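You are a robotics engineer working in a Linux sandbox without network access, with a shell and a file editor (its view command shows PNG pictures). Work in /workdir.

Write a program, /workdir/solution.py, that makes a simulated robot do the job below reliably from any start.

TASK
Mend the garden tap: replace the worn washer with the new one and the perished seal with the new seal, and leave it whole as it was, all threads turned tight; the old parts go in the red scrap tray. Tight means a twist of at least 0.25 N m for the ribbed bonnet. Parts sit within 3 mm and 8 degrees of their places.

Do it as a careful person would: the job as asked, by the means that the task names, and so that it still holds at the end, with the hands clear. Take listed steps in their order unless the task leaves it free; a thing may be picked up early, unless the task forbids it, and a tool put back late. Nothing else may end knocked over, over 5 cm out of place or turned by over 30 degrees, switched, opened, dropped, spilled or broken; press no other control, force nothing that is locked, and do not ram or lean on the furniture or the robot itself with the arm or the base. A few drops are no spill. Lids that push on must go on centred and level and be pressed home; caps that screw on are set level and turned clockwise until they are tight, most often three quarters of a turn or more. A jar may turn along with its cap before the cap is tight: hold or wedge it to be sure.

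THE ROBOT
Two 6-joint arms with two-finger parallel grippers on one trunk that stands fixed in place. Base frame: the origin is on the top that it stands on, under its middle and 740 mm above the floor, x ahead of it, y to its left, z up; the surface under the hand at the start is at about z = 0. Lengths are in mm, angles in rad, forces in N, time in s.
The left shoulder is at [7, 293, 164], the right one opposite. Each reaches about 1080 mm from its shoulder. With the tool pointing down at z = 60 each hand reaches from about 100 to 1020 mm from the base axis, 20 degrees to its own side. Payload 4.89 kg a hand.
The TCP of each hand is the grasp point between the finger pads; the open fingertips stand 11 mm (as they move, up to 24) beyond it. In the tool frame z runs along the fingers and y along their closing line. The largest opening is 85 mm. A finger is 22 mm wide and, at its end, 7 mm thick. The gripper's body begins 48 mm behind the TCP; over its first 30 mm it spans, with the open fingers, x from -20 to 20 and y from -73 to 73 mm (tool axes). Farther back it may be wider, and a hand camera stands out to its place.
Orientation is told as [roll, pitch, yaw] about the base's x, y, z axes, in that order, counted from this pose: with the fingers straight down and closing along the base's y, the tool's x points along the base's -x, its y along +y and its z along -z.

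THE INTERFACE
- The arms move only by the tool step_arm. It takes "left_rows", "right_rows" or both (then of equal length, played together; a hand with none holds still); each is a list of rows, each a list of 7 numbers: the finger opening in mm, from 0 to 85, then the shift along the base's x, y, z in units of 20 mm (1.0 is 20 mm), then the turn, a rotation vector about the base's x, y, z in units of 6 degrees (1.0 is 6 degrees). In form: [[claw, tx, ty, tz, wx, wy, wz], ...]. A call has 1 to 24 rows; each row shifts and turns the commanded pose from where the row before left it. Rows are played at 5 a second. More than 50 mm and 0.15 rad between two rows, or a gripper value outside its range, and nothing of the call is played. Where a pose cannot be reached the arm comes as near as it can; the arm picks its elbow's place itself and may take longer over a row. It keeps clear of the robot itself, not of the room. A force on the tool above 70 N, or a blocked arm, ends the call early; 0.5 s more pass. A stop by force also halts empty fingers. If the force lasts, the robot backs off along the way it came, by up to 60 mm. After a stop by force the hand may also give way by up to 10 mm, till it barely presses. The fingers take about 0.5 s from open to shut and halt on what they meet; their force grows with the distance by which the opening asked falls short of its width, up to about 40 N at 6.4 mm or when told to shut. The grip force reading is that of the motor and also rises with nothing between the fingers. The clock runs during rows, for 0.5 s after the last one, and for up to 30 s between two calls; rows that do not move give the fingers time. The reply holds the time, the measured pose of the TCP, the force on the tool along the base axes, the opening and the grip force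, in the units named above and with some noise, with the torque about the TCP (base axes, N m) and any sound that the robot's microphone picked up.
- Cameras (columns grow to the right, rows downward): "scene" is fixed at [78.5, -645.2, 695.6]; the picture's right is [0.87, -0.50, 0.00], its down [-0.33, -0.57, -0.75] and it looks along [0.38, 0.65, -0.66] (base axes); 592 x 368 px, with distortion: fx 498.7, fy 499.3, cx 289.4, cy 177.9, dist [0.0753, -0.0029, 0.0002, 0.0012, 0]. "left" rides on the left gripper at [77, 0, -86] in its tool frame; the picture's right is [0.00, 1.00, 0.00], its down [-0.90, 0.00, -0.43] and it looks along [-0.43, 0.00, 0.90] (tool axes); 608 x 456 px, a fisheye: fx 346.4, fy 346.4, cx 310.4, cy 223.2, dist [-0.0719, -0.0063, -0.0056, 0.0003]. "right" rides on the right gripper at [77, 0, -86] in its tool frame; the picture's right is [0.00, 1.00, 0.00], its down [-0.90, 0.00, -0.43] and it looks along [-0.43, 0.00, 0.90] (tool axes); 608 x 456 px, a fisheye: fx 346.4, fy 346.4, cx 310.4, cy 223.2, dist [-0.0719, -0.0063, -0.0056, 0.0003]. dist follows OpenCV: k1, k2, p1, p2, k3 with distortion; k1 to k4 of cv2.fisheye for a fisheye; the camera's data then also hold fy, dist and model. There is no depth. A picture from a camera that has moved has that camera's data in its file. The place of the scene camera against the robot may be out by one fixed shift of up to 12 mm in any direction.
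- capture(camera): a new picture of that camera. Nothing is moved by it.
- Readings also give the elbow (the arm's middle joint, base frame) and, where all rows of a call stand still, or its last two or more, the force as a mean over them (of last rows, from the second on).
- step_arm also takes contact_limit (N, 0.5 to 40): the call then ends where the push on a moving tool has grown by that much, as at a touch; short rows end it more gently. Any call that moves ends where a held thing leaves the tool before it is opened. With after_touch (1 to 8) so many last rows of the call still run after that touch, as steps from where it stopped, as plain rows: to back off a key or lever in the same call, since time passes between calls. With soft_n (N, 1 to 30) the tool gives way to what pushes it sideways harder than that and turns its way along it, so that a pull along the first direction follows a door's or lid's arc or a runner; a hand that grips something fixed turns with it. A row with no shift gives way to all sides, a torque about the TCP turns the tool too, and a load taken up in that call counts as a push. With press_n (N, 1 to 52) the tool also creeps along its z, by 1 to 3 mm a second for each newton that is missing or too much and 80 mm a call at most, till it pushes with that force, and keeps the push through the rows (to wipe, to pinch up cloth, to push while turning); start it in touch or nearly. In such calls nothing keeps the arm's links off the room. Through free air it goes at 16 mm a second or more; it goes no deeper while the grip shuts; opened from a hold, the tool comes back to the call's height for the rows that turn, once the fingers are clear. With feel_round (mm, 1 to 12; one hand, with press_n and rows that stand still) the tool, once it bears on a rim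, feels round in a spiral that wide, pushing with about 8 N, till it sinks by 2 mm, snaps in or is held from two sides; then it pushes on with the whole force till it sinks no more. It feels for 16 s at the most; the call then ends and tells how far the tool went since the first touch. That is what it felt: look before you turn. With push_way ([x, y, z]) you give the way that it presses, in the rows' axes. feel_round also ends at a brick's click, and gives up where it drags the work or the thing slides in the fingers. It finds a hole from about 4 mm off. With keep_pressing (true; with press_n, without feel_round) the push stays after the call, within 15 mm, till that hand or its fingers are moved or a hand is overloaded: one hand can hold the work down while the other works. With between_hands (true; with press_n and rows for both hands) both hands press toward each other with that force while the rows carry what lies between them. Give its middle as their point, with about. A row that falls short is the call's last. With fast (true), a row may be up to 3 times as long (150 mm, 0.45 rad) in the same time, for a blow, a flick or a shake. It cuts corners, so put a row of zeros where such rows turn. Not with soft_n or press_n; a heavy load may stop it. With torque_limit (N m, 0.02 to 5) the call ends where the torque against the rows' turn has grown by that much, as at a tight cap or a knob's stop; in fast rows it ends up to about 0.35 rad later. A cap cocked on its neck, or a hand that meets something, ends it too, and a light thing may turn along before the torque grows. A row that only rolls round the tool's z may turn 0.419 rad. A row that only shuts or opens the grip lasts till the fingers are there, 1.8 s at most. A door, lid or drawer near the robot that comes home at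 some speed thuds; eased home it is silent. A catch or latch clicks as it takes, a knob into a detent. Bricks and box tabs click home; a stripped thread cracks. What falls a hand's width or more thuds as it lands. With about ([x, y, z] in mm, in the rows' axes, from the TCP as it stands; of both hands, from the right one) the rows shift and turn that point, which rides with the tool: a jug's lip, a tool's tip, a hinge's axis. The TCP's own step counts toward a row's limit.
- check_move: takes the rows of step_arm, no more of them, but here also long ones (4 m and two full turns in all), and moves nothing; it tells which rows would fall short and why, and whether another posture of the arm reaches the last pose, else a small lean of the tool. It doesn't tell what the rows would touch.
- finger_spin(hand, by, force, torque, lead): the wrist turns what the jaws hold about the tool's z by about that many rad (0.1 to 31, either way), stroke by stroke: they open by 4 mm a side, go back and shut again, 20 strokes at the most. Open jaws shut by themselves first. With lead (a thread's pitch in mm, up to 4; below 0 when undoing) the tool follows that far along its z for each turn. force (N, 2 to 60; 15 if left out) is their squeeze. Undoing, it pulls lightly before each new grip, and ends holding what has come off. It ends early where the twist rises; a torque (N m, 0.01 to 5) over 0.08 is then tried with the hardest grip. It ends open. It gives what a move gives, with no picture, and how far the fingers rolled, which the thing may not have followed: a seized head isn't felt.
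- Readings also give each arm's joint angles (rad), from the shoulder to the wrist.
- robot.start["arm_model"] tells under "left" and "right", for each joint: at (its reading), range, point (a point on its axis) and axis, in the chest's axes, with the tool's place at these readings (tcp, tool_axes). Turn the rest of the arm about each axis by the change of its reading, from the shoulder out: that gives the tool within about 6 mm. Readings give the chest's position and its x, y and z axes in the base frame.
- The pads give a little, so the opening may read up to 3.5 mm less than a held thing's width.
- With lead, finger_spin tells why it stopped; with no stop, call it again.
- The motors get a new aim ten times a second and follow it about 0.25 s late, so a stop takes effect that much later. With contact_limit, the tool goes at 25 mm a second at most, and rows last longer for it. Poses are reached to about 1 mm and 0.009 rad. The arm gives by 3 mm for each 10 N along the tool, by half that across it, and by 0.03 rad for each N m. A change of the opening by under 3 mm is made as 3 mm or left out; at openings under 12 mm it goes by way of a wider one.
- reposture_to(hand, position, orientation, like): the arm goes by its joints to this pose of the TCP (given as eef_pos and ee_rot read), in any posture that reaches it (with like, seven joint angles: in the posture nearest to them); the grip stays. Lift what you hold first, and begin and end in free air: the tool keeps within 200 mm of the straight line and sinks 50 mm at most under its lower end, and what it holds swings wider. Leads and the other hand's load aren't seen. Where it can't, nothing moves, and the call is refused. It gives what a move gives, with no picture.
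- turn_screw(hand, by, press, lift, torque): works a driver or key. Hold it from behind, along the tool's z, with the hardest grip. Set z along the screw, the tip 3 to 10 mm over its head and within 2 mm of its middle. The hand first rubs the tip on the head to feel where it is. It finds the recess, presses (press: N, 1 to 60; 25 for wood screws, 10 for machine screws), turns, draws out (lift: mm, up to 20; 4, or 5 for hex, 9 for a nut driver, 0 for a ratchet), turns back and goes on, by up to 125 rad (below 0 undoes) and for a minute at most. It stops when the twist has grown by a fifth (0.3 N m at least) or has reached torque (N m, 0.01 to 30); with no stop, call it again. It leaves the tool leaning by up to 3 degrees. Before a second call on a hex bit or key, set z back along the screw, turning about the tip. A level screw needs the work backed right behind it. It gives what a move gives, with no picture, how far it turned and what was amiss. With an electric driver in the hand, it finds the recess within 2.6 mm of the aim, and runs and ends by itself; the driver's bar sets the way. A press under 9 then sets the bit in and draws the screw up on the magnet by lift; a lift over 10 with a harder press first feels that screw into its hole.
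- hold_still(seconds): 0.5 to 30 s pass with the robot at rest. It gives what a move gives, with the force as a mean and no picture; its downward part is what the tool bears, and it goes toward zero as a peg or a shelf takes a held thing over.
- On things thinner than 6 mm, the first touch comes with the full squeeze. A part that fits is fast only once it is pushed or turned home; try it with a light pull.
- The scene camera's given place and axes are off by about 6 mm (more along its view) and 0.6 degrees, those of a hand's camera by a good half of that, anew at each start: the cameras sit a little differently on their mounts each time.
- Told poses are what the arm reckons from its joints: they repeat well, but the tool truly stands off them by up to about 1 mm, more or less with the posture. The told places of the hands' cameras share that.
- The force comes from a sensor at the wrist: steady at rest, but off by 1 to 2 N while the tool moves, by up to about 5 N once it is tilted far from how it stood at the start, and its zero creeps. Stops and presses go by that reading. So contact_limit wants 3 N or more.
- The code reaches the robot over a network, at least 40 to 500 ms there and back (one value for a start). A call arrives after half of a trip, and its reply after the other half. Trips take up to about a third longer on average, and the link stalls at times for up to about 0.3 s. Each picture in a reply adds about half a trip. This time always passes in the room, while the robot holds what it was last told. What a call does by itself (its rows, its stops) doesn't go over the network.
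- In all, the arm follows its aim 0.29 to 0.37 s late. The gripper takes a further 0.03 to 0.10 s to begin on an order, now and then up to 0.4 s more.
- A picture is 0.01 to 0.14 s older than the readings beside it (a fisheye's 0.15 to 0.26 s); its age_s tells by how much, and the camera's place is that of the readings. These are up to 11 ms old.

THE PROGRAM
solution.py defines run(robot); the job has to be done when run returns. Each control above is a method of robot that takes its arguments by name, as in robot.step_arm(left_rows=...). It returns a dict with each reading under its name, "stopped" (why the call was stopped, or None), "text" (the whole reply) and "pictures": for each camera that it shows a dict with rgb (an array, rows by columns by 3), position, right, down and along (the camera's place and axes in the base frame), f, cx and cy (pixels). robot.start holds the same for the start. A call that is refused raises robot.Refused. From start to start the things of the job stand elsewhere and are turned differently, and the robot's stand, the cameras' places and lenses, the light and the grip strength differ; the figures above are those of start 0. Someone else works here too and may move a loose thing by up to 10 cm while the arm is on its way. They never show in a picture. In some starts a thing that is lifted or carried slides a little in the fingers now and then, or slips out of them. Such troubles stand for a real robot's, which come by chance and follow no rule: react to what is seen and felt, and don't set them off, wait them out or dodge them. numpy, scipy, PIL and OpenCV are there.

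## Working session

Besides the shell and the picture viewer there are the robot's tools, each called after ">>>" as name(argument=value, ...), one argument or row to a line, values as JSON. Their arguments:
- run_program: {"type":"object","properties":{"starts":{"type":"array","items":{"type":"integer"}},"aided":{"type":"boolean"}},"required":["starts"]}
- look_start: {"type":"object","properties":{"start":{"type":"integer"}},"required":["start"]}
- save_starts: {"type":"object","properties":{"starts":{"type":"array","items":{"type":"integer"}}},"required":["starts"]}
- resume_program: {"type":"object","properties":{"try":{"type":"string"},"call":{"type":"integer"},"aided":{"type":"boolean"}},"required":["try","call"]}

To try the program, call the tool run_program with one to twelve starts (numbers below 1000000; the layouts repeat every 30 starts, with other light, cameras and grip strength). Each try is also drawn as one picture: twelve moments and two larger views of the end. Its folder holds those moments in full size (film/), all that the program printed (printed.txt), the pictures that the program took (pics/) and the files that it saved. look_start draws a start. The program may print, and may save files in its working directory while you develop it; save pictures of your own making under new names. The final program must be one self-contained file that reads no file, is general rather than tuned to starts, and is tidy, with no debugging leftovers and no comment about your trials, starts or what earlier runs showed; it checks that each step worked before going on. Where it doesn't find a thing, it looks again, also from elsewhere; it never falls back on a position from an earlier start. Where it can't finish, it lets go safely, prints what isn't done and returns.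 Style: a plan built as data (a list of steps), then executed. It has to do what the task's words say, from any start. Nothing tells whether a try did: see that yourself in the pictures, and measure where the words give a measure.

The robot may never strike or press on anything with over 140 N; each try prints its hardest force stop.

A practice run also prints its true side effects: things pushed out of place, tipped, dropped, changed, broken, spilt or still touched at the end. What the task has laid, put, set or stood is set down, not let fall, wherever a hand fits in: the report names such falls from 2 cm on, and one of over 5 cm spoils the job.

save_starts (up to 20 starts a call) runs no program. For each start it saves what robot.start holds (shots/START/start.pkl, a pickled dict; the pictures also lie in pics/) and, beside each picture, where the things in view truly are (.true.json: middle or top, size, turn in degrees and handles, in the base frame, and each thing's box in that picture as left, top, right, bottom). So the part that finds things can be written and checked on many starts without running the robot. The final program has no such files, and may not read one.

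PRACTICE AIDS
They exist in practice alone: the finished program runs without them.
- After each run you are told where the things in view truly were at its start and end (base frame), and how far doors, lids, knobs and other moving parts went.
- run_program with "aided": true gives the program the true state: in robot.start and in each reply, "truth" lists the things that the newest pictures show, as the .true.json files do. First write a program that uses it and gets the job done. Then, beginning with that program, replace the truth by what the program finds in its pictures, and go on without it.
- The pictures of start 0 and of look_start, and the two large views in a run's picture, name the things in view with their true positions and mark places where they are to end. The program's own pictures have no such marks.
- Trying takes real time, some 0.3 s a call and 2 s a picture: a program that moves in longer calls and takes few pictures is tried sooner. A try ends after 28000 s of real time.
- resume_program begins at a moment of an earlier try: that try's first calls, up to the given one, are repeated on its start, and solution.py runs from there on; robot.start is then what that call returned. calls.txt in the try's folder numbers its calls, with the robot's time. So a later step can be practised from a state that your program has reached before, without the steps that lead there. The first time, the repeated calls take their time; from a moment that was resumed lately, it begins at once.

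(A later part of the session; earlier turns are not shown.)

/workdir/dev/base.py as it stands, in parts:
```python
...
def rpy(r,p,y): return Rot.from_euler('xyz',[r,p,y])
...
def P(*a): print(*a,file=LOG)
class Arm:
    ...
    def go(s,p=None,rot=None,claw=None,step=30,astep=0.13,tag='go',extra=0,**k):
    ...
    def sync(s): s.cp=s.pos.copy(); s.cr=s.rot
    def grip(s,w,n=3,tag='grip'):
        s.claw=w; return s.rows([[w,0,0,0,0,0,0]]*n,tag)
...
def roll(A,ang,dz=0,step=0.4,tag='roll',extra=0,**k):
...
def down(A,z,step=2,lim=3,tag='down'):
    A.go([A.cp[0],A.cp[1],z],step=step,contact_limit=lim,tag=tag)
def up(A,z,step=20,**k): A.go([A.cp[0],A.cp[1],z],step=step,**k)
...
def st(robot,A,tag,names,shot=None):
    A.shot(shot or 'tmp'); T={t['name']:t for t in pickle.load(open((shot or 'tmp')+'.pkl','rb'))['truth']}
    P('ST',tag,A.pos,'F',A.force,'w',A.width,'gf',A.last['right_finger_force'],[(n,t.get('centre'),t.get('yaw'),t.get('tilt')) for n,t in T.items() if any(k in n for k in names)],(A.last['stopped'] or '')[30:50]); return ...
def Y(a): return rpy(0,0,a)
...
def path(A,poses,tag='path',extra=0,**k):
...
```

View /workdir/v/a.png

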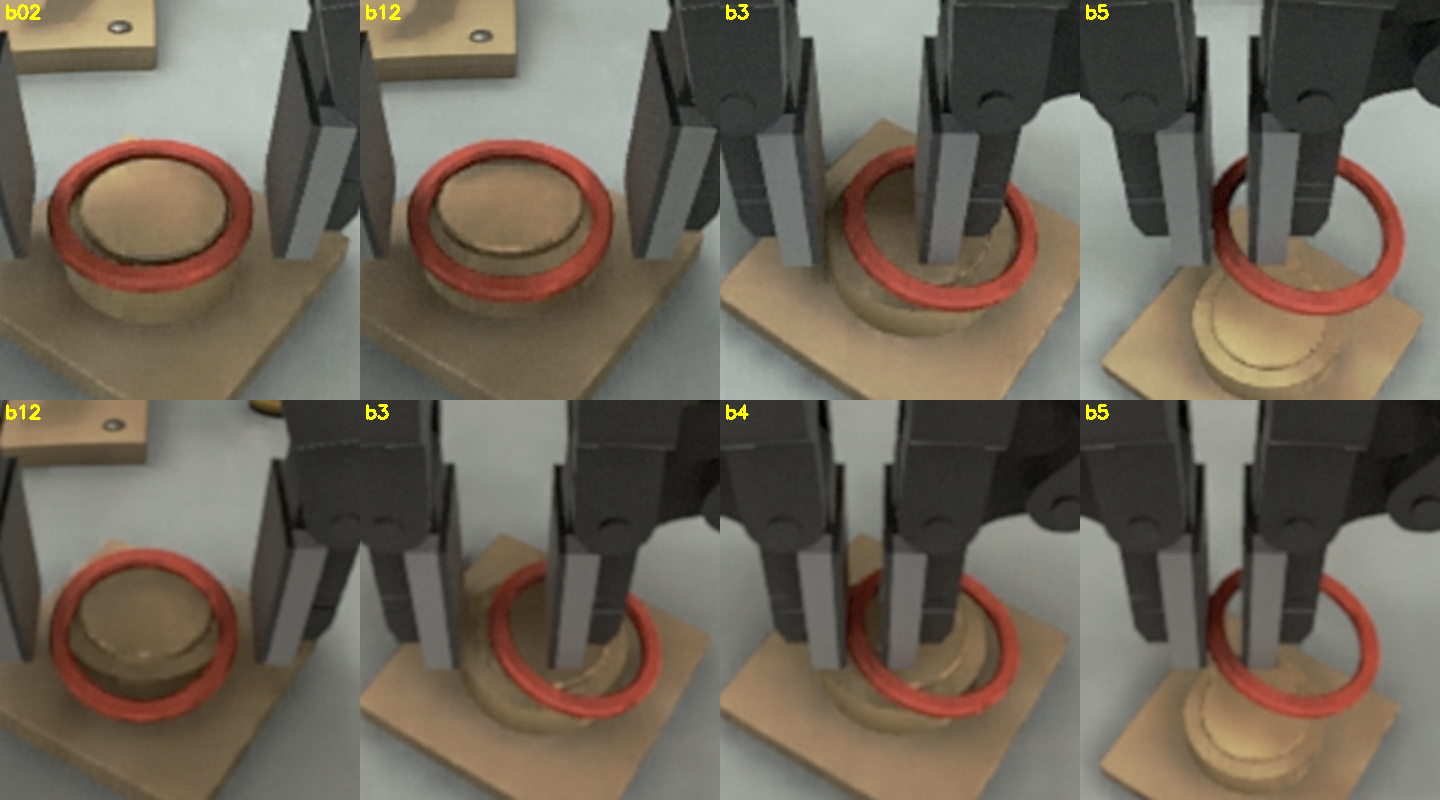

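```bash
cd /workdir && grep -l 'spin(' dev/e*.py; for d in runs/00[3-9]_start0; do grep -h -A2 'spin' $d/log.txt $d/printed.txt 2>/dev/null | cut -c1-330 | head -12; done; grep -h 'roll\|stroke\|pull' runs/020_start0/log.txt | cut -c1-150 | head -40
```

```text
dev/e10.py
{'new washer': {'name': 'new washer', 'centre': [427.0, -39.0, 16.0], 'size': [19.0, 19.0, 32.0], 'yaw': 81.0, 'tilt': 0, 'foot_top_z': [0.0, 33.0]}, 'new seal': {'name': 'new seal', 'centre': [307.0, -209.0, 21.0], 'size': [37.0, 37.0, 4.0], 'yaw': -127.0, 'tilt': 0, 'foot_top_z': [19.0, 23.0]}, 'brass spindle': {'name': 'brass
   TRUTH [('brass spindle', [268.0, -50.0, 125.0], -90.0, 0, [95.0, 155.0]), ('ribbed bonnet', [268.0, -50.0, 110.0], -79.0, 0, [92.0, 129.0])]
turn right t 120.0 pos [268.2 -50.  117.8] rot [0.003, 0.0, -1.299] F [-0.3 -0.3  1.6] T [ 0.02  0.   -0.03] w 38.1 gf 39.8 stop None
turn right t 121.7 pos [268.2 -50.  117.8] rot [0.003, 0.0, -1.264] F [-0.6 -0.1  2.7] T [-0.03 -0.01 -0.03] w 38.1 gf 39.7 stop None
--
   TRUTH [('brass spindle', [268.0, -50.0, 125.0], -90.0, 0, [95.0, 155.0]), ('ribbed bonnet', [268.0, -50.0, 110.0], -52.0, 0, [92.0, 129.0])]
turn right t 127.2 pos [268.2 -50.  118. ] rot [0.004, 0.0, -0.659] F [ 0.1 -0.7  2. ] T [ 0.1  -0.05 -0.02] w 38.1 gf 40.0 stop None
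turn right t 128.9 pos [268.2 -50.1 118. ] rot [0.004, 0.0, -0.461] F [-1.5 -1.3  3.1] T [ 0.01 -0.16 -0.02] w 38.1 gf 39.1 stop None
--
   TRUTH [('brass spindle', [268.0, -50.0, 125.0], -90.0, 0, [95.0, 155.0]), ('ribbed bonnet', [268.0, -50.0, 111.0], -5.0, 0, [92.0, 129.0])]
turn right t 134.4 pos [268.1 -50.1 118.2] rot [0.002, -0.002, 0.14] F [ 2.1 -2.8  4.3] T [-0.08 -0.08 -0.03] w 38.1 gf 39.4 stop None
turn right t 136.1 pos [267.9 -50.2 118.1] rot [0.0, -0.004, 0.339] F [ 0.5 -0.5  2. ] T [0.25 0.24 0.01] w 38.1 gf 39.5 stop None
--
spin right t 224.2 pos [267.8 -50.3 120.7] rot [-0.007, 0.009, -2.829] F [-0.1 -0.6 -0.5] T [ 0.08 -0.01  0.01] w 57.0 gf 0.1 stop None
      ['fingers rolled: -12.217', 'strokes: 5']
{'stopped': None, 'time': 224.2, 'fingers rolled': -12.217, 'strokes': 5}
   TRUTH [('brass spindle', [268.0, -50.0, 125.0], -90.0, 0, [95.0, 155.0]), ('ribbed bonnet', [268.0, -50.0, 115.0], 108.0, 0, [97.0, 134.0])]
   TRUTH [('brass spindle', [268.0, -50.0, 125.0], -90.0, 0, [95.0, 155.0]), ('ribbed bonnet', [268.0, -50.0, 117.0], 35.0, 0, [98.0, 135.0])]
grip right t 250.6 pos [267.7 -49.9 122.4] rot [0.0, -0.002, 2.998] F [ 0.3 -1.3 -0.5] T [0.18 0.05 0.01] w 52.1 gf 0.0 stop None
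roll right t 254.2 pos [267.7 -50.2 123.7] rot [-0.004, -0.002, -2.0] F [-0.1 -0.6 -0.6] T [0.08 0.   0.01] w 52.1 gf 0.0 stop None
--
   TRUTH [('brass spindle', [268.0, -50.0, 125.0], -90.0, 0, [95.0, 155.0]), ('ribbed bonnet', [269.0, -50.0, 124.0], -39.0, 0, [106.0, 143.0])]
go right t 277.2 pos [267.9 -49.9 141.2] rot [0.0, -0.002, 2.997] F [-0.4 -1.1 -1.9] T [ 0.17 -0.05  0.  ] w 37.4 gf 39.3 stop None
go right t 280.1 pos [268.3 -50.3 201.7] rot [0.0, -0.002, 2.997] F [-0.6 -0.3 -2.4] T [ 0.06 -0.08 -0.01] w 37.4 gf 39.8 stop None
   TRUTH [('brass spindle', [268.0, -50.0, 125.0], -90.0, 0, [95.0, 155.0]), ('ribbed bonnet', [269.0, -50.0, 194.0], -39.0, 0, [176.0, 213.0])]
roll right t 283.9 pos [268.4 -50.4 201.6] rot [-0.002, 0.0, 0.0] F [-0.4 -0.8 -2.1] T [ 0.1  -0.04  0.01] w 37.4 gf 39.2 stop None
go right t 286.5 pos [ 379.8 -230.4  201.4] rot [-0.002, 0.0, 0.0] F [ 0.1 -0.8 -1.6] T [0.1  0.01 0.02] w 37.4 gf 39.6 stop None
--
   TRUTH [('brass spindle', [267.0, -50.0, 135.0], -90.0, 1, [104.0, 165.0])]
   TRUTH [('brass spindle', [267.0, -50.0, 189.0], -90.0, 1, [159.0, 219.0]), ('worn washer', [268.0, -50.0, 104.0], -90.0, 0, [88.0, 121.0])]
go right t 322.2 pos [ 219.7 -240.1  214.4] rot [-0.002, -0.005, -0.002] F [ 0.3 -0.4 -1.1] T [0.07 0.08 0.02] w 12.9 gf 39.4 stop None
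go right t 324.2 pos [ 219.7 -239.9   64.3] rot [-0.002, -0.004, -0.002] F [ 0.2 -0.5 -1. ] T [0.07 0.03 0.03] w 12.2 gf 39.7 stop None
--
   TRUTH [('brass spindle', [221.0, -240.0, 30.0], -1.0, 0, [0.0, 60.0])]
go right t 333.5 pos [ 220.3 -240.3  199.9] rot [-0.002, -0.005, -0.002] F [ 0.1 -0.3 -0.7] T [0.05 0.02 0.  ] w 35.7 gf 0.0 stop None
go right t 336.0 pos [229.3 -50.  200.3] rot [0.0, -0.798, -0.002] F [-0.5  1.1  0. ] T [-0.12 -0.08 -0.06] w 85.0 gf 0.0 stop None
roll t 54.3 [267.9 -50.8 117.2] F [ 0.7 -0.3 -0.5] Tz 0.01 w 54.9 gf 0.0 
roll t 61.9 [267.6 -50.1 119. ] F [-1.1  4.4 -3.5] Tz -0.03 w 38.5 gf 38.8 
ST stroke [267.6 -50.1 119. ] [-1.1  4.4 -3.5] [-0.02  0.02 -0.03]
roll t 68.7 [267.1 -50.9 118. ] F [ 0.4  0.1 -1.4] Tz 0.01 w 50.8 gf 0.1 
roll t 76.1 [267.3 -50.  119.8] F [-1.2  3.3 -5. ] Tz -0.04 w 38.8 gf 39.4 
ST stroke [267.3 -50.  119.8] [-1.2  3.3 -5. ] [ 0.04  0.04 -0.04]
roll t 82.8 [268.2 -50.5 119.7] F [ 0.5  0.3 -0.8] Tz 0.01 w 49.7 gf 0.1 
roll t 90.2 [267.7 -50.  121.6] F [ 1.6  2.7 -4.7] Tz -0.03 w 38.8 gf 39.3 
ST stroke [267.7 -50.  121.6] [ 1.6  2.7 -4.7] [ 0.02 -0.01 -0.03]
roll t 97.0 [267.4 -50.6 121.4] F [-0.4 -0.4 -0.2] Tz 0.01 w 50.0 gf 0.0 
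roll t 104.5 [267.5 -50.  123.3] F [-1.4  5.4 -3.4] Tz -0.04 w 38.8 gf 40.1 
ST stroke [267.5 -50.  123.3] [-1.4  5.4 -3.4] [-0.05 -0.14 -0.04]
ST pull [267.5 -50.  123.3] [  3.6   5.7 -12.4]
roll t 113.3 [267.  -50.8 122. ] F [-0.1  0.6 -0.5] Tz 0.0 w 50.0 gf 0.0 
roll t 120.7 [267.2 -50.4 125.1] F [-0.7  0.6 -1.4] Tz -0.01 w 38.8 gf 39.2 
ST stroke [267.2 -50.4 125.1] [-0.7  0.6 -1.4] [-0.04 -0.08 -0.01]
ST pull [267.3 -50.6 128.9] [ 0.  -0.3 -1.8]
roll t 129.0 [267.1 -50.7 213.2] F [ 0.  -0.2 -2.1] Tz 0.01 w 38.8 gf 39.3 
```

```bash
cd /workdir && cat >> dev/base.py <<'EOF'

def axis(a): return np.array([np.cos(a),np.sin(a),0.])
def strip(A,yaw):
    d=axis(yaw+np.pi/2); tip=A.cp-[0,0,24]; r0=A.cr; ps=[]
    for a in (0.1,0.2,0.3,0.3):
        R=Rot.from_rotvec(d*a); ps.append((tip+[0,0,11*np.sin(a)+0.5]+R.apply([0,0,24]),R*r0))
    path(A,ps)
def press(robot,A,c,S,k,op=31):
    A.go([c[0],c[1],150],Y(0),claw=op); up(A,127); down(A,110,2,lim=8); t=st(robot,A,'pressed',S,f'r{k}d'); up(A,150); return t
EOF
cat > dev/m10.py <<'EOF'
def run(robot):
    A=Arm(robot,'right'); A.claw=0; c=np.array([268.,-50.]); S=['perish']; blk=np.array([307.,-209.]); tray=np.array([288.,200.])
    A.grip(15,2); strip(A,0); up(A,60,10); st(robot,A,'tray',S,'t1'); A.go([A.cp[0],A.cp[1],200],Y(0),step=45)
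    A.go([blk[0],blk[1],200],claw=22,step=45); up(A,66,45); A.grip(0,2); up(A,200,20); A.go([tray[0],tray[1]+25,200],step=45); up(A,54,45); down(A,40,1); A.grip(20,2); up(A,200,45)
    S=['new seal','bobb']; ya=np.radians(83); yw=np.radians(8); hi=axis(yw+np.pi/2); r=np.array([*blk,21])
    A.go([blk[0],blk[1],200],Y(ya),claw=46,step=45)
    for k in range(3):
        A.go([r[0],r[1],60],Y(ya),claw=46,step=45); up(A,38,45); A.grip(33,3); st(robot,A,'gripped',S); ps=[]
        for t,q in [(0.5,0),(1,0),(1,0.3),(1,0.65),(1,1)]:
            t=np.radians(t*10); R=Rot.from_rotvec(axis(yw)*t); ps.append((np.array([r[0],r[1],21+17*np.sin(t)+0.2])-hi*q*4+R.apply([0,0,17]),R*Y(ya)))
        path(A,ps,extra=1); st(robot,A,'tilted',S); A.grip(44,2); T=st(robot,A,'released',S,f'b{k}2'); up(A,60); r=np.array(T['new seal']['centre'])
        if T['new seal']['tilt']>4: break
    q=r+14*hi
    A.go([q[0],q[1],60],Y(yw),claw=17); up(A,50,45); down(A,40,1); up(A,A.pos[2]+0.3); A.grip(0,3); st(robot,A,'wall',S,'b4'); up(A,80,5); t=st(robot,A,'lifted',S,'b5')['new seal']
    if A.width<2: return
    S=['new seal','new washer']; up(A,200,40); A.go([c[0],c[1]+14,200],Y(0),step=45); up(A,150)
    A.go(A.cp,rpy(np.radians(20-t['tilt']),0,0)*Y(0),extra=1); t=st(robot,A,'aimed',S,'h0')['new seal']; e=np.array(t['centre'])-A.pos
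    A.go([c[0]-e[0],c[1]-e[1]-2.5,150]); up(A,108-e[2]); down(A,110,1); st(robot,A,'on rim',S,'h1')
    A.go(A.cp+[0,1,0],extra=1); st(robot,A,'pulled',S,'h2'); A.grip(13,2); st(robot,A,'let go',S,'h3'); up(A,150); st(robot,A,'hung',S,'h4')
    A.go([c[0],c[1],200],Y(0)); A.go([427,-39,200],claw=22,step=45); up(A,44,45); A.grip(0,2); up(A,200,40); A.go([c[0],c[1],200],step=45); up(A,156); st(robot,A,'washer over',S,'i0'); down(A,125,2); st(robot,A,'washer in',S,'i1'); A.grip(20,2); up(A,170); t=st(robot,A,'washer left',S,'i2')['new seal']
    for k in range(2):
        if t['tilt']<3: break
        r=np.array(t['centre'],float); th=np.radians(t['tilt']); R=rpy(th,0,0); h=16
        A.go(r+R.apply([0,0,55]),R*Y(1.57),claw=46); A.go(r+R.apply([0,0,h])); A.grip(33,3); st(robot,A,'settle grip',S,f's{k}0'); ps=[]
        for u in np.linspace(0,1,7):
            R=rpy(th*(1-u),0,0); ps.append((np.array([c[0],c[1]+(r[1]-c[1])*(1-u)**2,r[2]+1+2*u])+R.apply([0,0,h]),R*Y(1.57)))
        path(A,ps,extra=1); st(robot,A,'level',S,f's{k}1'); down(A,104,2,lim=5); st(robot,A,'lowered',S,f's{k}2'); A.grip(44,2); t=st(robot,A,'released',S,f's{k}3')['new seal']; up(A,150)
    press(robot,A,c,S,0)
    S=['spindle','bonnet','wheel']
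    up(A,230); A.go([300,110,230],claw=30,step=45); up(A,55.5,45); A.grip(0,2); up(A,230,40); A.go([c[0],c[1],230],Y(-1.57),step=45); up(A,182); st(robot,A,'spindle over',S,'j0'); down(A,144,2,lim=4); st(robot,A,'spindle in',S,'j1'); A.grip(26,2); up(A,230); st(robot,A,'spindle left',S,'j2')
    A.go([368,129,230],Y(0),claw=55,step=45); up(A,24.5,45); A.grip(0,2); up(A,230,40); A.go([c[0],c[1],230],step=45); roll(A,3.23); up(A,185); st(robot,A,'bonnet over',S,'k0'); up(A,150,5,contact_limit=5); down(A,110,2,lim=4); st(robot,A,'bonnet on',S,'k1')
EOF
cat dev/base.py dev/m10.py > solution.py
```

```text
(no output)
```

>>> resume_program(
  try="033_start0",
  call=256,
  aided=true,
)

```text
start 0: the program ran to its end; ended at 506 s after 50 calls; force stops 0; side effects: none; picture: runs/035_start0/film.png
truly, at the start (base frame, mm): new washer middle [427.0, -39.0, 16.0], turned 81.0 degrees; new seal middle [307.0, -209.0, 21.0], turned -127.0 degrees; ribbed bonnet middle [268.0, -50.0, 110.0], turned -90.0 degrees; blue handwheel middle [268.0, -50.0, 152.0], turned -90.0 degrees; perished seal middle [268.0, -50.0, 90.0], turned -90.0 degrees; tap scrap top [288.0, 200.0, 4.0], turned -90.0 degrees; garden tap leaflet middle [560.0, -97.0, 133.0], turned -92.0 degrees; red scrap tray middle [288.0, 200.0, 11.0], turned -90.0 degrees; single bobbin block middle [307.0, -209.0, 11.0], turned -127.0 degrees
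truly, at the end (base frame, mm): new washer middle [427.0, -39.0, 16.0], turned 81.0 degrees; new seal middle [307.0, -216.0, 21.0], turned -127.0 degrees; brass spindle middle [300.0, 110.0, 30.0], turned 0.0 degrees; ribbed bonnet middle [368.0, 129.0, 19.0], turned 138.0 degrees; blue handwheel middle [367.0, 60.0, 11.0], turned 0.0 degrees; worn washer middle [288.0, 225.0, 20.0], turned -28.0 degrees; single bobbin block middle [307.0, -215.0, 11.0], turned -127.0 degrees; garden tap leaflet middle [560.0, -97.0, 133.0], turned -92.0 degrees; red scrap tray middle [288.0, 200.0, 11.0], turned -90.0 degrees
```

```bash
cd /workdir && cat runs/035_start0/log.txt | grep '^ST\|^  ' | sed 's/single bobbin block/blk/; s/new seal/ring/; s/ the force on the to//; s/brass //; s/ribbed //; s/blue hand//' | cut -c1-230 ; tail -1 runs/035_start0/calls.txt
```

```text
ST tray [295.3 165.6  59.9] F [-0.6 -0.6 -1.8] w 15.0 gf 0.0 [('perished seal', [287.0, 181.0, 6.0], -88.0, 0)] 
ST gripped [ 306.9 -209.1   38.1] F [ 0.4 -0.5 -0.9] w 36.8 gf 18.9 [('ring', [307.0, -209.0, 21.0], -127.0, 0), ('blk', [307.0, -209.0, 11.0], -127.0, 0)] 
ST tilted [ 308.6 -215.5   40.9] F [-0.4 -0.3  0.4] w 36.8 gf 15.1 [('ring', [308.0, -213.0, 23.0], -127.0, 8), ('blk', [308.0, -210.0, 11.0], -127.0, 0)] 
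ST released [ 308.6 -215.5   40.8] F [-0.1 -0.1  0.3] w 44.1 gf 0.1 [('ring', [307.0, -212.0, 22.0], -128.0, 3), ('blk', [308.0, -210.0, 11.0], -127.0, 0)] 
ST gripped [ 306.9 -212.    38.5] F [ 0.   0.3 -0.7] w 36.8 gf 18.5 [('ring', [307.0, -211.0, 22.0], -129.0, 3), ('blk', [308.0, -210.0, 11.0], -127.0, 0)] 
ST tilted [ 308.2 -218.9   41.2] F [ 0.   0.3 -0.9] w 36.8 gf 15.8 [('ring', [308.0, -214.0, 22.0], -127.0, 4), ('blk', [307.0, -213.0, 11.0], -127.0, 0)] 
ST released [ 308.2 -218.9   41.2] F [ 0.   0.2 -1.1] w 44.1 gf 0.1 [('ring', [307.0, -214.0, 21.0], -127.0, 0), ('blk', [307.0, -213.0, 11.0], -127.0, 0)] 
ST gripped [ 307.4 -214.    38.3] F [-0.7  0.6 -0.7] w 36.8 gf 15.7 [('ring', [307.0, -214.0, 21.0], -127.0, 2), ('blk', [307.0, -213.0, 11.0], -127.0, 0)] 
ST tilted [ 308.1 -220.    41.6] F [-0.1  0.   0. ] w 36.0 gf 11.3 [('ring', [308.0, -217.0, 22.0], -126.0, 4), ('blk', [307.0, -215.0, 11.0], -127.0, 0)]  the held thing left
ST released [ 308.  -220.2   41.5] F [-0.1 -0.1 -0.5] w 44.1 gf 0.0 [('ring', [307.0, -216.0, 21.0], -127.0, 0), ('blk', [307.0, -215.0, 11.0], -127.0, 0)] 
ST wall [ 304.7 -202.6   46.6] F [ 0.  -0.2 -0.2] w 0.0 gf 30.1 [('ring', [307.0, -216.0, 21.0], -127.0, 0), ('blk', [307.0, -215.0, 11.0], -127.0, 0)] 
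ST lifted [ 304.6 -202.6   79.8] F [-0.1 -0.2 -0.7] w 0.0 gf 31.2 [('ring', [307.0, -216.0, 21.0], -127.0, 0), ('blk', [307.0, -215.0, 11.0], -127.0, 0)] 
306 505.7 s capture
```

```bash
cd /workdir && python3 - <<'EOF'
s=open('dev/m10.py').read()
a=s.index("    A.go([blk[0],blk[1],200],claw=22"); b=s.index("    q=r+14*hi")
new='''    S=['new seal','bobb','worn']; ya=np.radians(83); yw=np.radians(8); hi=axis(yw+np.pi/2); r=np.array([*blk,21])
    A.go([blk[0],blk[1],200],Y(ya),claw=46,step=45); up(A,38,45); A.grip(33,3); st(robot,A,'gripped',S)
    up(A,42.5,2); A.go(A.cp-4*hi,step=2,extra=1); st(robot,A,'shifted',S,'b1'); A.grip(44,2); T=st(robot,A,'released',S,'b2'); up(A,100)
    A.go([blk[0],blk[1],100],claw=22); up(A,66,45); A.grip(0,2); up(A,80,5); T=st(robot,A,'washer off',S,'b3'); up(A,200,40); A.go([tray[0],tray[1]+25,200],Y(0),step=45); up(A,54,45); down(A,40,1); A.grip(20,2); up(A,200,45)
    r=np.array(T['new seal']['centre']); A.go([blk[0],blk[1],200],Y(yw),step=45)
'''
open('dev/m11.py','w').write(s[:a]+new+s[b:])
EOF
cat dev/base.py dev/m11.py > solution.py
```

```text
(no output)
```

>>> resume_program(
  try="033_start0",
  call=256,
  aided=true,
)

```text
start 0: the program ran to its end; ended at 602 s after 103 calls; force stops 0; side effects: tap bonnet is still touched; picture: runs/036_start0/film.png
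truly, at the start (base frame, mm): new washer middle [427.0, -39.0, 16.0], turned 81.0 degrees; new seal middle [307.0, -209.0, 21.0], turned -127.0 degrees; ribbed bonnet middle [268.0, -50.0, 110.0], turned -90.0 degrees; blue handwheel middle [268.0, -50.0, 152.0], turned -90.0 degrees; perished seal middle [268.0, -50.0, 90.0], turned -90.0 degrees; tap scrap top [288.0, 200.0, 4.0], turned -90.0 degrees; garden tap leaflet middle [560.0, -97.0, 133.0], turned -92.0 degrees; red scrap tray middle [288.0, 200.0, 11.0], turned -90.0 degrees; single bobbin block middle [307.0, -209.0, 11.0], turned -127.0 degrees
truly, at the end (base frame, mm): new seal middle [267.0, -50.0, 90.0], turned -148.0 degrees; brass spindle middle [267.0, -50.0, 125.0], turned -89.0 degrees; ribbed bonnet middle [268.0, -50.0, 118.0], turned -35.0 degrees; blue handwheel middle [367.0, 60.0, 11.0], turned 0.0 degrees; worn washer middle [288.0, 225.0, 20.0], turned -106.0 degrees; perished seal middle [266.0, 158.0, 6.0], turned -89.0 degrees; tap scrap top [288.0, 200.0, 4.0], turned -90.0 degrees; single bobbin block middle [306.0, -203.0, 11.0], turned -127.0 degrees; red scrap tray middle [288.0, 200.0, 11.0], turned -90.0 degrees; garden tap leaflet middle [560.0, -97.0, 133.0], turned -92.0 degrees
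```

```bash
cd /workdir && cat runs/036_start0/log.txt | grep '^ST\|^  ' | sed 's/single bobbin block/blk/; s/new seal/ring/; s/ the force on the to//; s/brass //; s/ribbed //; s/blue hand//' | cut -c1-230 ; tail -1 runs/036_start0/calls.txt
```

```text
ST tray [295.4 165.   60. ] F [-0.2 -0.8 -1.6] w 15.0 gf 0.1 [('perished seal', [288.0, 183.0, 37.0], -84.0, 25)] 
ST gripped [ 306.9 -209.5   38.4] F [-0.2 -0.1 -0.4] w 36.4 gf 15.5 [('ring', [307.0, -209.0, 21.0], -127.0, 0), ('worn washer', [307.0, -209.0, 38.0], -23.0, 0), ('blk', [307.0, -209.0, 11.0], -127.0, 0)] 
ST shifted [ 308.  -213.4   42.4] F [ 0.4  0.2 -0.3] w 36.4 gf 15.6 [('ring', [308.0, -213.0, 25.0], -127.0, 0), ('worn washer', [307.0, -209.0, 38.0], -23.0, 0), ('blk', [307.0, -209.0, 11.0], -127.0, 0)] 
ST released [ 308.  -213.4   42.3] F [0.5 0.1 0. ] w 44.1 gf 0.0 [('ring', [308.0, -213.0, 22.0], -127.0, 9), ('worn washer', [307.0, -209.0, 38.0], -23.0, 0), ('blk', [307.0, -209.0, 11.0], -127.0, 0)] 
ST washer off [ 307.1 -209.4   80.5] F [-0.3 -0.2 -1.7] w 8.0 gf 40.2 [('ring', [307.0, -212.0, 22.0], -128.0, 9), ('worn washer', [307.0, -209.0, 52.0], -23.0, 0), ('blk', [306.0, -208.0, 11.0], -127.0, 0)] 
ST wall [ 304.9 -197.7   45.7] F [ 0.5 -0.4  0.2] w 8.4 gf 39.7 [('ring', [307.0, -212.0, 23.0], -131.0, 8), ('worn washer', [288.0, 225.0, 20.0], -106.0, 0), ('blk', [306.0, -203.0, 11.0], -127.0, 0)] 
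ST lifted [ 305.1 -198.1   80.1] F [ 0.   0.4 -1.1] w 8.4 gf 39.4 [('ring', [307.0, -212.0, 57.0], -131.0, 8), ('worn washer', [288.0, 225.0, 20.0], -106.0, 0), ('blk', [306.0, -203.0, 11.0], -127.0, 0)] 
ST aimed [268.4 -36.2 150.8] F [ 0.7  0.  -0.3] w 8.4 gf 39.5 [('new washer', [427.0, -39.0, 16.0], 81.0, 0), ('ring', [268.0, -46.0, 125.0], -141.0, 20)] 
ST on rim [268.6 -42.9 127.4] F [0.3 0.1 0.5] w 8.4 gf 39.4 [('new washer', [427.0, -39.0, 16.0], 81.0, 0), ('ring', [268.0, -52.0, 102.0], -141.0, 20)] 
ST pulled [269.1 -42.3 127.6] F [-0.9 -1.9  0.6] w 8.4 gf 39.2 [('new washer', [427.0, -39.0, 16.0], 81.0, 0), ('ring', [269.0, -52.0, 102.0], -141.0, 20)] 
ST let go [269.1 -42.3 128. ] F [-0.2  0.2  0.8] w 13.3 gf 0.1 [('new washer', [427.0, -39.0, 16.0], 81.0, 0), ('ring', [268.0, -51.0, 98.0], -146.0, 27)] 
ST hung [268.5 -42.8 149.6] F [-0.4 -0.1 -0.8] w 13.3 gf 0.0 [('new washer', [427.0, -39.0, 16.0], 81.0, 0), ('ring', [268.0, -51.0, 98.0], -146.0, 27)] 
ST washer over [268.5 -50.  156.1] F [ 0.4 -1.  -1.1] w 8.0 gf 40.2 [('new washer', [268.0, -50.0, 128.0], 81.0, 0), ('ring', [268.0, -51.0, 98.0], -146.0, 27)] 
ST washer in [268.7 -49.9 132. ] F [ 0.  -0.7 -0.2] w 8.0 gf 39.6 [('new washer', [269.0, -50.0, 104.0], 82.0, 0), ('ring', [268.0, -51.0, 98.0], -146.0, 27)] : the force on the t
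ST washer left [267.9 -50.8 170.2] F [ 0.2 -0.1 -1.3] w 20.3 gf 0.1 [('new washer', [269.0, -50.0, 104.0], 82.0, 0), ('ring', [268.0, -51.0, 98.0], -145.0, 25)] 
ST settle grip [268.1 -59.1 113.7] F [ 4.2 -2.8  2.7] w 37.1 gf 18.8 [('new washer', [269.0, -50.0, 104.0], 82.0, 0), ('ring', [268.0, -51.0, 98.0], -146.0, 24)] 
ST level [267.8 -50.9 116.9] F [ 2.2 -1.9 -0.6] w 37.1 gf 18.7 [('new washer', [269.0, -50.0, 104.0], 82.0, 0), ('ring', [268.0, -50.0, 100.0], -146.0, 9)] 
ST lowered [267.9 -50.6 113. ] F [ 0.2 -1.2 -0.9] w 37.1 gf 18.4 [('new washer', [269.0, -50.0, 104.0], 82.0, 0), ('ring', [268.0, -50.0, 96.0], -146.0, 9)] 
ST released [266.7 -50.7 112.9] F [-0.7 -0.4 -0.6] w 44.1 gf 0.1 [('new washer', [269.0, -50.0, 104.0], 82.0, 0), ('ring', [267.0, -50.0, 90.0], -148.0, 0)] 
ST pressed [267.  -50.5 114.8] F [ 0.1 -0.8  1.1] w 31.1 gf 0.5 [('new washer', [269.0, -50.0, 104.0], 82.0, 0), ('ring', [267.0, -50.0, 90.0], -148.0, 0)] 
ST spindle over [266.6 -50.4 182.2] F [ 0.4 -0.7 -0.5] w 12.2 gf 39.7 [('spindle', [267.0, -51.0, 157.0], -89.0, 0), ('bonnet', [368.0, 129.0, 19.0], 138.0, 0), ('wheel', [367.0, 60.0, 11.0], 0.0, 0)] 
ST spindle in [267.2 -50.1 150. ] F [ 1.  -0.5  0.7] w 12.2 gf 40.0 [('spindle', [267.0, -51.0, 125.0], -89.0, 0), ('bonnet', [368.0, 129.0, 19.0], 138.0, 0), ('wheel', [367.0, 60.0, 11.0], 0.0, 0)] : the force on the t
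ST spindle left [267.  -50.5 230.1] F [ 0.1 -0.8 -0.8] w 26.2 gf 0.1 [('spindle', [267.0, -51.0, 125.0], -89.0, 0), ('bonnet', [368.0, 129.0, 19.0], 138.0, 0), ('wheel', [367.0, 60.0, 11.0], 0.0, 0)] 
ST bonnet over [268.6 -50.4 185.5] F [-0.1 -0.6 -0.1] w 38.8 gf 40.2 [('spindle', [267.0, -51.0, 125.0], -89.0, 0), ('bonnet', [269.0, -50.0, 179.0], -37.0, 0), ('wheel', [367.0, 60.0, 11.0], 0.0, 0)] 
ST bonnet on [268.9 -50.  124.5] F [-0.7 -0.9 -0.2] w 38.8 gf 39.4 [('spindle', [267.0, -50.0, 125.0], -89.0, 0), ('bonnet', [268.0, -50.0, 118.0], -35.0, 0), ('wheel', [367.0, 60.0, 11.0], 0.0, 0)] : the force on the t
359 601.2 s capture
```

```bash
cd /workdir && cat > dev/m12.py <<'EOF'
def run(robot):
    A=Arm(robot,'right'); A.claw=0; c=np.array([268.,-50.]); S=['spindle','bonnet','wheel','new seal']
    yaw=3.23; z=A.pos[2]-1.0; up(A,z)
    for i in range(7):
        fast=A.pos[2]>118.8
        d=roll(A,-5.2,dz=-5.2*0.318,step=0.4 if fast else 0.22,extra=1,torque_limit=0.12); st(robot,A,f'stroke Tz={A.torque[2]} rot={A.last["right_ee_rot"]}',S)
        if d['stopped']: P('ST',d['text'][-300:]); break
        z=A.cp[2]; A.grip(50,1); roll(A,5.2); A.grip(0,1)
    A.grip(0,3); P('ST rest',A.torque,A.last['right_ee_rot'])
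    for i in range(8):
        d=roll(A,-0.12,step=0.02,extra=2,torque_limit=0.3); st(robot,A,f'tighten Tz={A.torque[2]} rot={A.last["right_ee_rot"]}',S)
        if abs(A.torque[2])>0.45: break
    A.grip(0,5); P('ST rest',A.torque,A.last['right_ee_rot']); A.grip(52,2); st(robot,A,'open',S,'k2'); up(A,230); roll(A,-A.rot.as_euler('xyz')[2])
    A.go([367,60,230],Y(0),claw=60,step=45); up(A,30,45); down(A,15,2); up(A,A.pos[2]+1); A.grip(0,2); st(robot,A,'wheel held',S); up(A,230,40); A.go([c[0],c[1],230],Y(-1.57),step=45); up(A,185); st(robot,A,'wheel over',S,'l0'); down(A,150,2,lim=4); st(robot,A,'wheel on',S,'l1')
    for i in range(8):
        up(A,A.cp[2]-2.5,extra=2); st(robot,A,'push',S); P('ST',[l for l in A.last['text'].split('\n') if 'heard' in l])
        if A.force[2]>35: break
    A.sync(); A.go(A.cp+[0,0,2],extra=2); st(robot,A,'pull',S);  A.go(A.cp+[0,0,2],extra=2); st(robot,A,'pull',S); A.grip(60,2); up(A,230); st(robot,A,'end',S,'end')
EOF
cat dev/base.py dev/m12.py > solution.py
```

```text
(no output)
```

>>> resume_program(
  try="036_start0",
  call=359,
  aided=true,
)

```text
start 0: the program ran to its end; ended at 729 s after 80 calls; force stops 0; side effects: none; picture: runs/037_start0/film.png
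truly, at the start (base frame, mm): new washer middle [427.0, -39.0, 16.0], turned 81.0 degrees; new seal middle [307.0, -209.0, 21.0], turned -127.0 degrees; ribbed bonnet middle [268.0, -50.0, 110.0], turned -90.0 degrees; blue handwheel middle [268.0, -50.0, 152.0], turned -90.0 degrees; perished seal middle [268.0, -50.0, 90.0], turned -90.0 degrees; tap scrap top [288.0, 200.0, 4.0], turned -90.0 degrees; garden tap leaflet middle [560.0, -97.0, 133.0], turned -92.0 degrees; red scrap tray middle [288.0, 200.0, 11.0], turned -90.0 degrees; single bobbin block middle [307.0, -209.0, 11.0], turned -127.0 degrees
truly, at the end (base frame, mm): new seal middle [267.0, -50.0, 90.0], turned -148.0 degrees; ribbed bonnet middle [268.0, -50.0, 110.0], turned -28.0 degrees; blue handwheel middle [269.0, -51.0, 153.0], turned -90.0 degrees; worn washer middle [288.0, 225.0, 20.0], turned -106.0 degrees; perished seal middle [266.0, 158.0, 6.0], turned -89.0 degrees; tap scrap top [288.0, 200.0, 4.0], turned -90.0 degrees; single bobbin block middle [306.0, -203.0, 11.0], turned -127.0 degrees; garden tap leaflet middle [560.0, -97.0, 133.0], turned -92.0 degrees; red scrap tray middle [288.0, 200.0, 11.0], turned -90.0 degrees
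```

```bash
cd /workdir && cat runs/037_start0/log.txt | grep '^ST\|^  ' | sed 's/single bobbin block/blk/; s/new seal/ring/; s/ the force on the to//; s/brass //; s/ribbed //; s/blue hand//' | cut -c1-330 ; tail -1 runs/037_start0/calls.txt
```

```text
ST stroke Tz=0.04 rot=[0.002, 0.0, -1.969] [268.2 -49.9 124.5] F [ 0.1 -0.5 -0.3] w 37.4 gf 39.4 [('ring', [267.0, -50.0, 90.0], -148.0, 0), ('spindle', [267.0, -50.0, 125.0], -90.0, 0), ('bonnet', [268.0, -50.0, 116.0], 36.0, 0), ('wheel', [367.0, 60.0, 11.0], 0.0, 0)] 
ST stroke Tz=0.04 rot=[0.0, -0.004, -1.967] [268.4 -49.6 122. ] F [ 0.3 -0.4  0. ] w 37.4 gf 39.3 [('ring', [267.0, -50.0, 90.0], -148.0, 0), ('spindle', [267.0, -50.0, 125.0], -90.0, 0), ('bonnet', [268.0, -50.0, 115.0], 98.0, 0), ('wheel', [367.0, 60.0, 11.0], 0.0, 0)] 
ST stroke Tz=0.05 rot=[0.002, -0.004, -1.977] [268.1 -50.  121. ] F [-2.  -4.   0.4] w 38.1 gf 38.8 [('ring', [267.0, -50.0, 90.0], -148.0, 0), ('spindle', [267.0, -50.0, 125.0], -90.0, 0), ('bonnet', [268.0, -50.0, 113.0], 159.0, 0), ('wheel', [367.0, 60.0, 11.0], 0.0, 0)] 
ST stroke Tz=0.0 rot=[0.002, -0.002, -1.969] [267.9 -50.2 119.6] F [-0.3 -0.4 -0.2] w 38.1 gf 39.2 [('ring', [267.0, -50.0, 90.0], -148.0, 0), ('spindle', [267.0, -50.0, 125.0], -90.0, 0), ('bonnet', [268.0, -50.0, 111.0], -141.0, 0), ('wheel', [367.0, 60.0, 11.0], 0.0, 0)] 
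ST stroke Tz=0.03 rot=[0.001, -0.002, -1.039] [268.2 -50.  118.8] F [-0.3 -1.3  0.8] w 38.1 gf 39.3 [('ring', [267.0, -50.0, 90.0], -148.0, 0), ('spindle', [267.0, -50.0, 125.0], -90.0, 0), ('bonnet', [268.0, -50.0, 110.0], -28.0, 0), ('wheel', [367.0, 60.0, 11.0], 0.0, 0)] : the torque grew by
ST w: [42.8, -425.9, 589.0]
ST rest [-0.12  0.47  0.06] [0.0, -0.002, -1.021]
ST tighten Tz=-0.11 rot=[0.0, -0.002, -1.026] [268.2 -49.9 118.8] F [ 1.9  0.8 -0.2] w 37.4 gf 37.8 [('ring', [267.0, -50.0, 90.0], -148.0, 0), ('spindle', [267.0, -50.0, 125.0], -90.0, 0), ('bonnet', [268.0, -50.0, 110.0], -28.0, 0), ('wheel', [367.0, 60.0, 11.0], 0.0, 0)]  the torque grew by 
ST tighten Tz=-0.18 rot=[0.0, -0.002, -1.03] [268.2 -49.8 118.7] F [ 0.2 -0.1  0.1] w 37.4 gf 38.2 [('ring', [267.0, -50.0, 90.0], -148.0, 0), ('spindle', [267.0, -50.0, 125.0], -90.0, 0), ('bonnet', [268.0, -50.0, 110.0], -28.0, 0), ('wheel', [367.0, 60.0, 11.0], 0.0, 0)]  the torque grew by 
ST tighten Tz=-0.14 rot=[-0.002, -0.003, -1.033] [268.2 -49.8 118.6] F [-0.4 -0.1 -0.3] w 38.1 gf 38.6 [('ring', [267.0, -50.0, 90.0], -148.0, 0), ('spindle', [267.0, -50.0, 125.0], -90.0, 0), ('bonnet', [268.0, -50.0, 110.0], -28.0, 0), ('wheel', [367.0, 60.0, 11.0], 0.0, 0)]  the torque grew by 
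ST tighten Tz=-0.1 rot=[-0.002, -0.003, -1.041] [268.1 -49.7 118.6] F [ 1.2  0.1 -0.5] w 38.1 gf 37.8 [('ring', [267.0, -50.0, 90.0], -148.0, 0), ('spindle', [267.0, -50.0, 125.0], -90.0, 0), ('bonnet', [268.0, -50.0, 110.0], -28.0, 0), ('wheel', [367.0, 60.0, 11.0], 0.0, 0)]  the torque grew by 
ST tighten Tz=-0.11 rot=[-0.002, -0.004, -1.039] [268.1 -49.7 118.5] F [ 0.6 -0.5 -1.3] w 38.1 gf 38.2 [('ring', [267.0, -50.0, 90.0], -148.0, 0), ('spindle', [267.0, -50.0, 125.0], -90.0, 0), ('bonnet', [268.0, -50.0, 110.0], -28.0, 0), ('wheel', [367.0, 60.0, 11.0], 0.0, 0)]  the torque grew by 
ST tighten Tz=-0.2 rot=[-0.002, -0.004, -1.039] [268.1 -49.7 118.5] F [ 1.2  0.2 -0.8] w 38.1 gf 38.1 [('ring', [267.0, -50.0, 90.0], -148.0, 0), ('spindle', [267.0, -50.0, 125.0], -90.0, 0), ('bonnet', [268.0, -50.0, 110.0], -28.0, 0), ('wheel', [367.0, 60.0, 11.0], 0.0, 0)]  the torque grew by 
ST tighten Tz=0.04 rot=[-0.001, -0.006, -1.04] [268.1 -49.7 118.4] F [-1.3 -1.9  2. ] w 38.1 gf 38.4 [('ring', [267.0, -50.0, 90.0], -148.0, 0), ('spindle', [267.0, -50.0, 125.0], -90.0, 0), ('bonnet', [268.0, -50.0, 110.0], -28.0, 0), ('wheel', [367.0, 60.0, 11.0], 0.0, 0)]  the torque grew by 
ST tighten Tz=-0.12 rot=[-0.002, -0.006, -1.044] [268.1 -49.6 118.3] F [-0.5 -1.2 -0.2] w 38.1 gf 38.8 [('ring', [267.0, -50.0, 90.0], -148.0, 0), ('spindle', [267.0, -50.0, 125.0], -90.0, 0), ('bonnet', [268.0, -50.0, 110.0], -28.0, 0), ('wheel', [367.0, 60.0, 11.0], 0.0, 0)]  the torque grew by 
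ST rest [ 0.48 -0.35  0.05] [-0.002, -0.005, -1.037]
ST open [268.  -50.1 118.1] F [ 0.9 -1.  -0.4] w 52.1 gf 0.1 [('ring', [267.0, -50.0, 90.0], -148.0, 0), ('spindle', [267.0, -50.0, 125.0], -90.0, 0), ('bonnet', [268.0, -50.0, 110.0], -28.0, 0), ('wheel', [367.0, 60.0, 11.0], 0.0, 0)] 
ST wheel held [366.4  60.2  22.6] F [-2.2 -2.5  7.4] w 40.2 gf 40.2 [('ring', [267.0, -50.0, 90.0], -148.0, 0), ('spindle', [267.0, -50.0, 125.0], -90.0, 0), ('bonnet', [268.0, -50.0, 110.0], -28.0, 0), ('wheel', [367.0, 60.0, 11.0], 0.0, 0)] 
ST wheel over [268.2 -50.5 185. ] F [ 0.8 -0.8 -0.5] w 40.2 gf 40.0 [('ring', [267.0, -50.0, 90.0], -148.0, 0), ('spindle', [267.0, -50.0, 125.0], -90.0, 0), ('bonnet', [268.0, -50.0, 110.0], -28.0, 0), ('wheel', [268.0, -51.0, 174.0], -90.0, 0)] 
ST wheel on [268.  -50.4 175.1] F [-0.4  0.   0.4] w 40.2 gf 39.6 [('ring', [267.0, -50.0, 90.0], -148.0, 0), ('spindle', [268.0, -50.0, 125.0], -90.0, 0), ('bonnet', [268.0, -50.0, 110.0], -28.0, 0), ('wheel', [268.0, -51.0, 164.0], -90.0, 0)] 
ST push [268.3 -50.4 173.3] F [ 0.  -0.6 -0.1] w 40.2 gf 40.4 [('ring', [267.0, -50.0, 90.0], -148.0, 0), ('spindle', [268.0, -50.0, 125.0], -90.0, 0), ('bonnet', [268.0, -50.0, 110.0], -28.0, 0), ('wheel', [268.0, -51.0, 162.0], -90.0, 0)] 
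ST []
ST push [268.1 -50.1 170.3] F [ 0.1 -0.3 -0.1] w 40.2 gf 39.3 [('ring', [267.0, -50.0, 90.0], -148.0, 0), ('spindle', [268.0, -50.0, 125.0], -90.0, 0), ('bonnet', [268.0, -50.0, 110.0], -28.0, 0), ('wheel', [268.0, -51.0, 159.0], -90.0, 0)] 
ST []
ST push [268.2 -50.4 168.1] F [ 0.3 -0.1  0.1] w 40.2 gf 39.9 [('ring', [267.0, -50.0, 90.0], -148.0, 0), ('spindle', [268.0, -50.0, 125.0], -90.0, 0), ('bonnet', [268.0, -50.0, 110.0], -28.0, 0), ('wheel', [268.0, -51.0, 157.0], -90.0, 0)] 
ST []
ST push [268.2 -50.4 165.4] F [ 0.1 -1.   0.2] w 40.2 gf 39.1 [('ring', [267.0, -50.0, 90.0], -148.0, 0), ('spindle', [268.0, -51.0, 125.0], -90.0, 0), ('bonnet', [268.0, -50.0, 110.0], -28.0, 0), ('wheel', [268.0, -51.0, 154.0], -90.0, 0)] 
ST []
ST push [267.9 -50.2 164.3] F [-0.6 -0.4  1.7] w 40.2 gf 39.5 [('ring', [267.0, -50.0, 90.0], -148.0, 0), ('spindle', [268.0, -50.0, 125.0], -90.0, 0), ('bonnet', [268.0, -50.0, 110.0], -28.0, 0), ('wheel', [268.0, -51.0, 153.0], -90.0, 0)] 
ST []
ST push [268.  -50.2 164.1] F [-0.8  0.2 10. ] w 40.2 gf 39.6 [('ring', [267.0, -50.0, 90.0], -148.0, 0), ('spindle', [268.0, -51.0, 125.0], -90.0, 0), ('bonnet', [268.0, -50.0, 110.0], -28.0, 0), ('wheel', [268.0, -51.0, 153.0], -90.0, 0)] 
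ST []
ST push [268.3 -50.  164.1] F [-1.5 -0.8 14.9] w 40.2 gf 40.2 [('ring', [267.0, -50.0, 90.0], -148.0, 0), ('spindle', [268.0, -51.0, 125.0], -90.0, 0), ('bonnet', [268.0, -50.0, 110.0], -28.0, 0), ('wheel', [268.0, -51.0, 153.0], -90.0, 0)] 
ST []
ST push [268.5 -49.9 164. ] F [-1.8 -1.5 19.4] w 40.2 gf 39.8 [('ring', [267.0, -50.0, 90.0], -148.0, 0), ('spindle', [268.0, -51.0, 125.0], -90.0, 0), ('bonnet', [268.0, -50.0, 110.0], -28.0, 0), ('wheel', [269.0, -50.0, 152.0], -90.0, 0)] 
ST []
ST pull [268.7 -49.8 164. ] F [-1.6 -1.5 17.9] w 40.2 gf 40.0 [('ring', [267.0, -50.0, 90.0], -148.0, 0), ('spindle', [268.0, -51.0, 125.0], -90.0, 0), ('bonnet', [268.0, -50.0, 110.0], -28.0, 0), ('wheel', [269.0, -50.0, 152.0], -90.0, 0)] 
ST pull [268.8 -50.  164.1] F [-1.1 -0.8 12.5] w 40.2 gf 39.5 [('ring', [267.0, -50.0, 90.0], -148.0, 0), ('spindle', [268.0, -51.0, 125.0], -90.0, 0), ('bonnet', [268.0, -50.0, 110.0], -28.0, 0), ('wheel', [269.0, -51.0, 153.0], -90.0, 0)] 
ST end [268.4 -51.1 222.1] F [-0.2 -0.8 -1.2] w 60.9 gf 0.1 [('ring', [267.0, -50.0, 90.0], -148.0, 0), ('spindle', [268.0, -51.0, 125.0], -90.0, 0), ('bonnet', [268.0, -50.0, 110.0], -28.0, 0), ('wheel', [269.0, -51.0, 153.0], -90.0, 0)] 
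439 728.9 s capture
```

```bash
cd /workdir; grep -v '^ST' runs/037_start0/log.txt | cut -c1-200 | sed -n 14,40p; cat runs/037_start0/printed.txt | tail -5; awk '$1>=380 && $1<=412' runs/037_start0/calls.txt | tr '\n' ';'
```

```text
roll t 642.7 [267.9 -50.2 119.6] F [-0.3 -0.4 -0.2] Tz 0.0 w 38.1 gf 39.2 
grip t 644.7 [268.2 -50.2 120.1] F [ 0.  -0.5  0.2] Tz 0.01 w 50.0 gf 0.0 
roll t 648.4 [268.1 -50.1 119.9] F [ 0.  -0.6 -0.5] Tz 0.01 w 50.0 gf 0.1 
grip t 650.5 [268.1 -50.2 120. ] F [-0.7 -1.  -0.1] Tz 0.0 w 38.1 gf 39.5 
roll t 654.1 [268.2 -50.  118.8] F [-0.3 -1.3  0.8] Tz 0.03 w 38.1 gf 39.3 stopped in row 12 (right hand): the torque grew by the amoun
right joints allow a turn about the tool's z of: [1.222, -4.712]
chest position: [-0.1, 0.0, 164.1]
chest axes: [[1.0, 0.0, 0.0], [0.0, 1.0, 0.0], [0.0, 0.0, 1.0]]
stopped in row 12 (right hand): the torque grew by the amount asked; the commanded pose is now the measured one
grip t 656.4 [268.2 -50.  118.8] F [ 0.7 -1.1  1.7] Tz 0.06 w 37.4 gf 38.5 
roll t 657.7 [268.2 -49.9 118.8] F [ 1.9  0.8 -0.2] Tz -0.11 w 37.4 gf 37.8 stopped in row 3 (right hand): the torque grew by the amount
roll t 659.7 [268.2 -49.8 118.7] F [ 0.2 -0.1  0.1] Tz -0.18 w 37.4 gf 38.2 stopped in row 3 (right hand): the torque grew by the amount
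roll t 661.7 [268.2 -49.8 118.6] F [-0.4 -0.1 -0.3] Tz -0.14 w 38.1 gf 38.6 stopped in row 3 (right hand): the torque grew by the amount
roll t 663.7 [268.1 -49.7 118.6] F [ 1.2  0.1 -0.5] Tz -0.1 w 38.1 gf 37.8 stopped in row 3 (right hand): the torque grew by the amount
roll t 665.7 [268.1 -49.7 118.5] F [ 0.6 -0.5 -1.3] Tz -0.11 w 38.1 gf 38.2 stopped in row 3 (right hand): the torque grew by the amount
roll t 667.7 [268.1 -49.7 118.5] F [ 1.2  0.2 -0.8] Tz -0.2 w 38.1 gf 38.1 stopped in row 3 (right hand): the torque grew by the amount
roll t 669.6 [268.1 -49.7 118.4] F [-1.3 -1.9  2. ] Tz 0.04 w 38.1 gf 38.4 stopped in row 3 (right hand): the torque grew by the amount
roll t 671.6 [268.1 -49.6 118.3] F [-0.5 -1.2 -0.2] Tz -0.12 w 38.1 gf 38.8 stopped in row 3 (right hand): the torque grew by the amount
grip t 674.3 [268.  -50.1 118.1] F [ 0.7 -1.  -0.4] Tz 0.05 w 37.4 gf 38.7 
grip t 675.9 [268.  -50.1 118.1] F [ 0.9 -1.  -0.4] Tz 0.01 w 52.1 gf 0.1 
go t 678.8 [267.7 -50.4 229.7] F [-0.6 -0.5 -0.6] Tz 0.0 w 52.1 gf 0.0 
roll t 680.4 [267.8 -50.3 229.5] F [ 0.4 -1.  -0.4] Tz 0.01 w 52.1 gf 0.0 
go t 682.2 [367.2  60.2 229.6] F [ 0.  -0.3  0. ] Tz 0.01 w 59.8 gf 0.0 
go t 684.3 [366.3  59.6  29.4] F [ 0.5 -0.3 -0.2] Tz 0.02 w 59.8 gf 0.1 
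down t 686.8 [366.7  59.9  18.9] F [ 0.  -0.8  1. ] Tz 0.03 w 59.8 gf 0.0 stopped in row 8 (right hand): the force on the tool changed
go t 688.1 [366.6  59.8  20. ] F [ 0.5 -0.4  0.5] Tz 0.03 w 59.8 gf 0.0 
grip t 690.4 [366.4  60.2  22.6] F [-2.2 -2.5  7.4] Tz -0.01 w 40.2 gf 40.2 
380 650.5 s step_arm;381 654.1 s step_arm;382 654.5 s capture;383 656.4 s step_arm;384 657.7 s step_arm;385 658.1 s capture;386 659.7 s step_arm;387 660.1 s capture;388 661.7 s step_arm;389 662.1 s capture;390 663.7 s step_arm;391 664.1 s capture;392 665.7 s step_arm;393 666.1 s capture;394 667.7 s step_arm;395 668.0 s capture;396 669.6 s step_arm;397 670.0 s capture;398 671.6 s step_arm;399 672.0 s capture;400 674.3 s step_arm;401 675.9 s step_arm;402 676.3 s capture;403 678.8 s step_arm;404 680.4 s step_arm;405 682.2 s step_arm;406 684.3 s step_arm;407 686.8 s step_arm;408 688.1 s step_arm;409 690.4 s step_arm;410 690.8 s capture;411 693.2 s step_arm;412 696.9 s step_arm;
```

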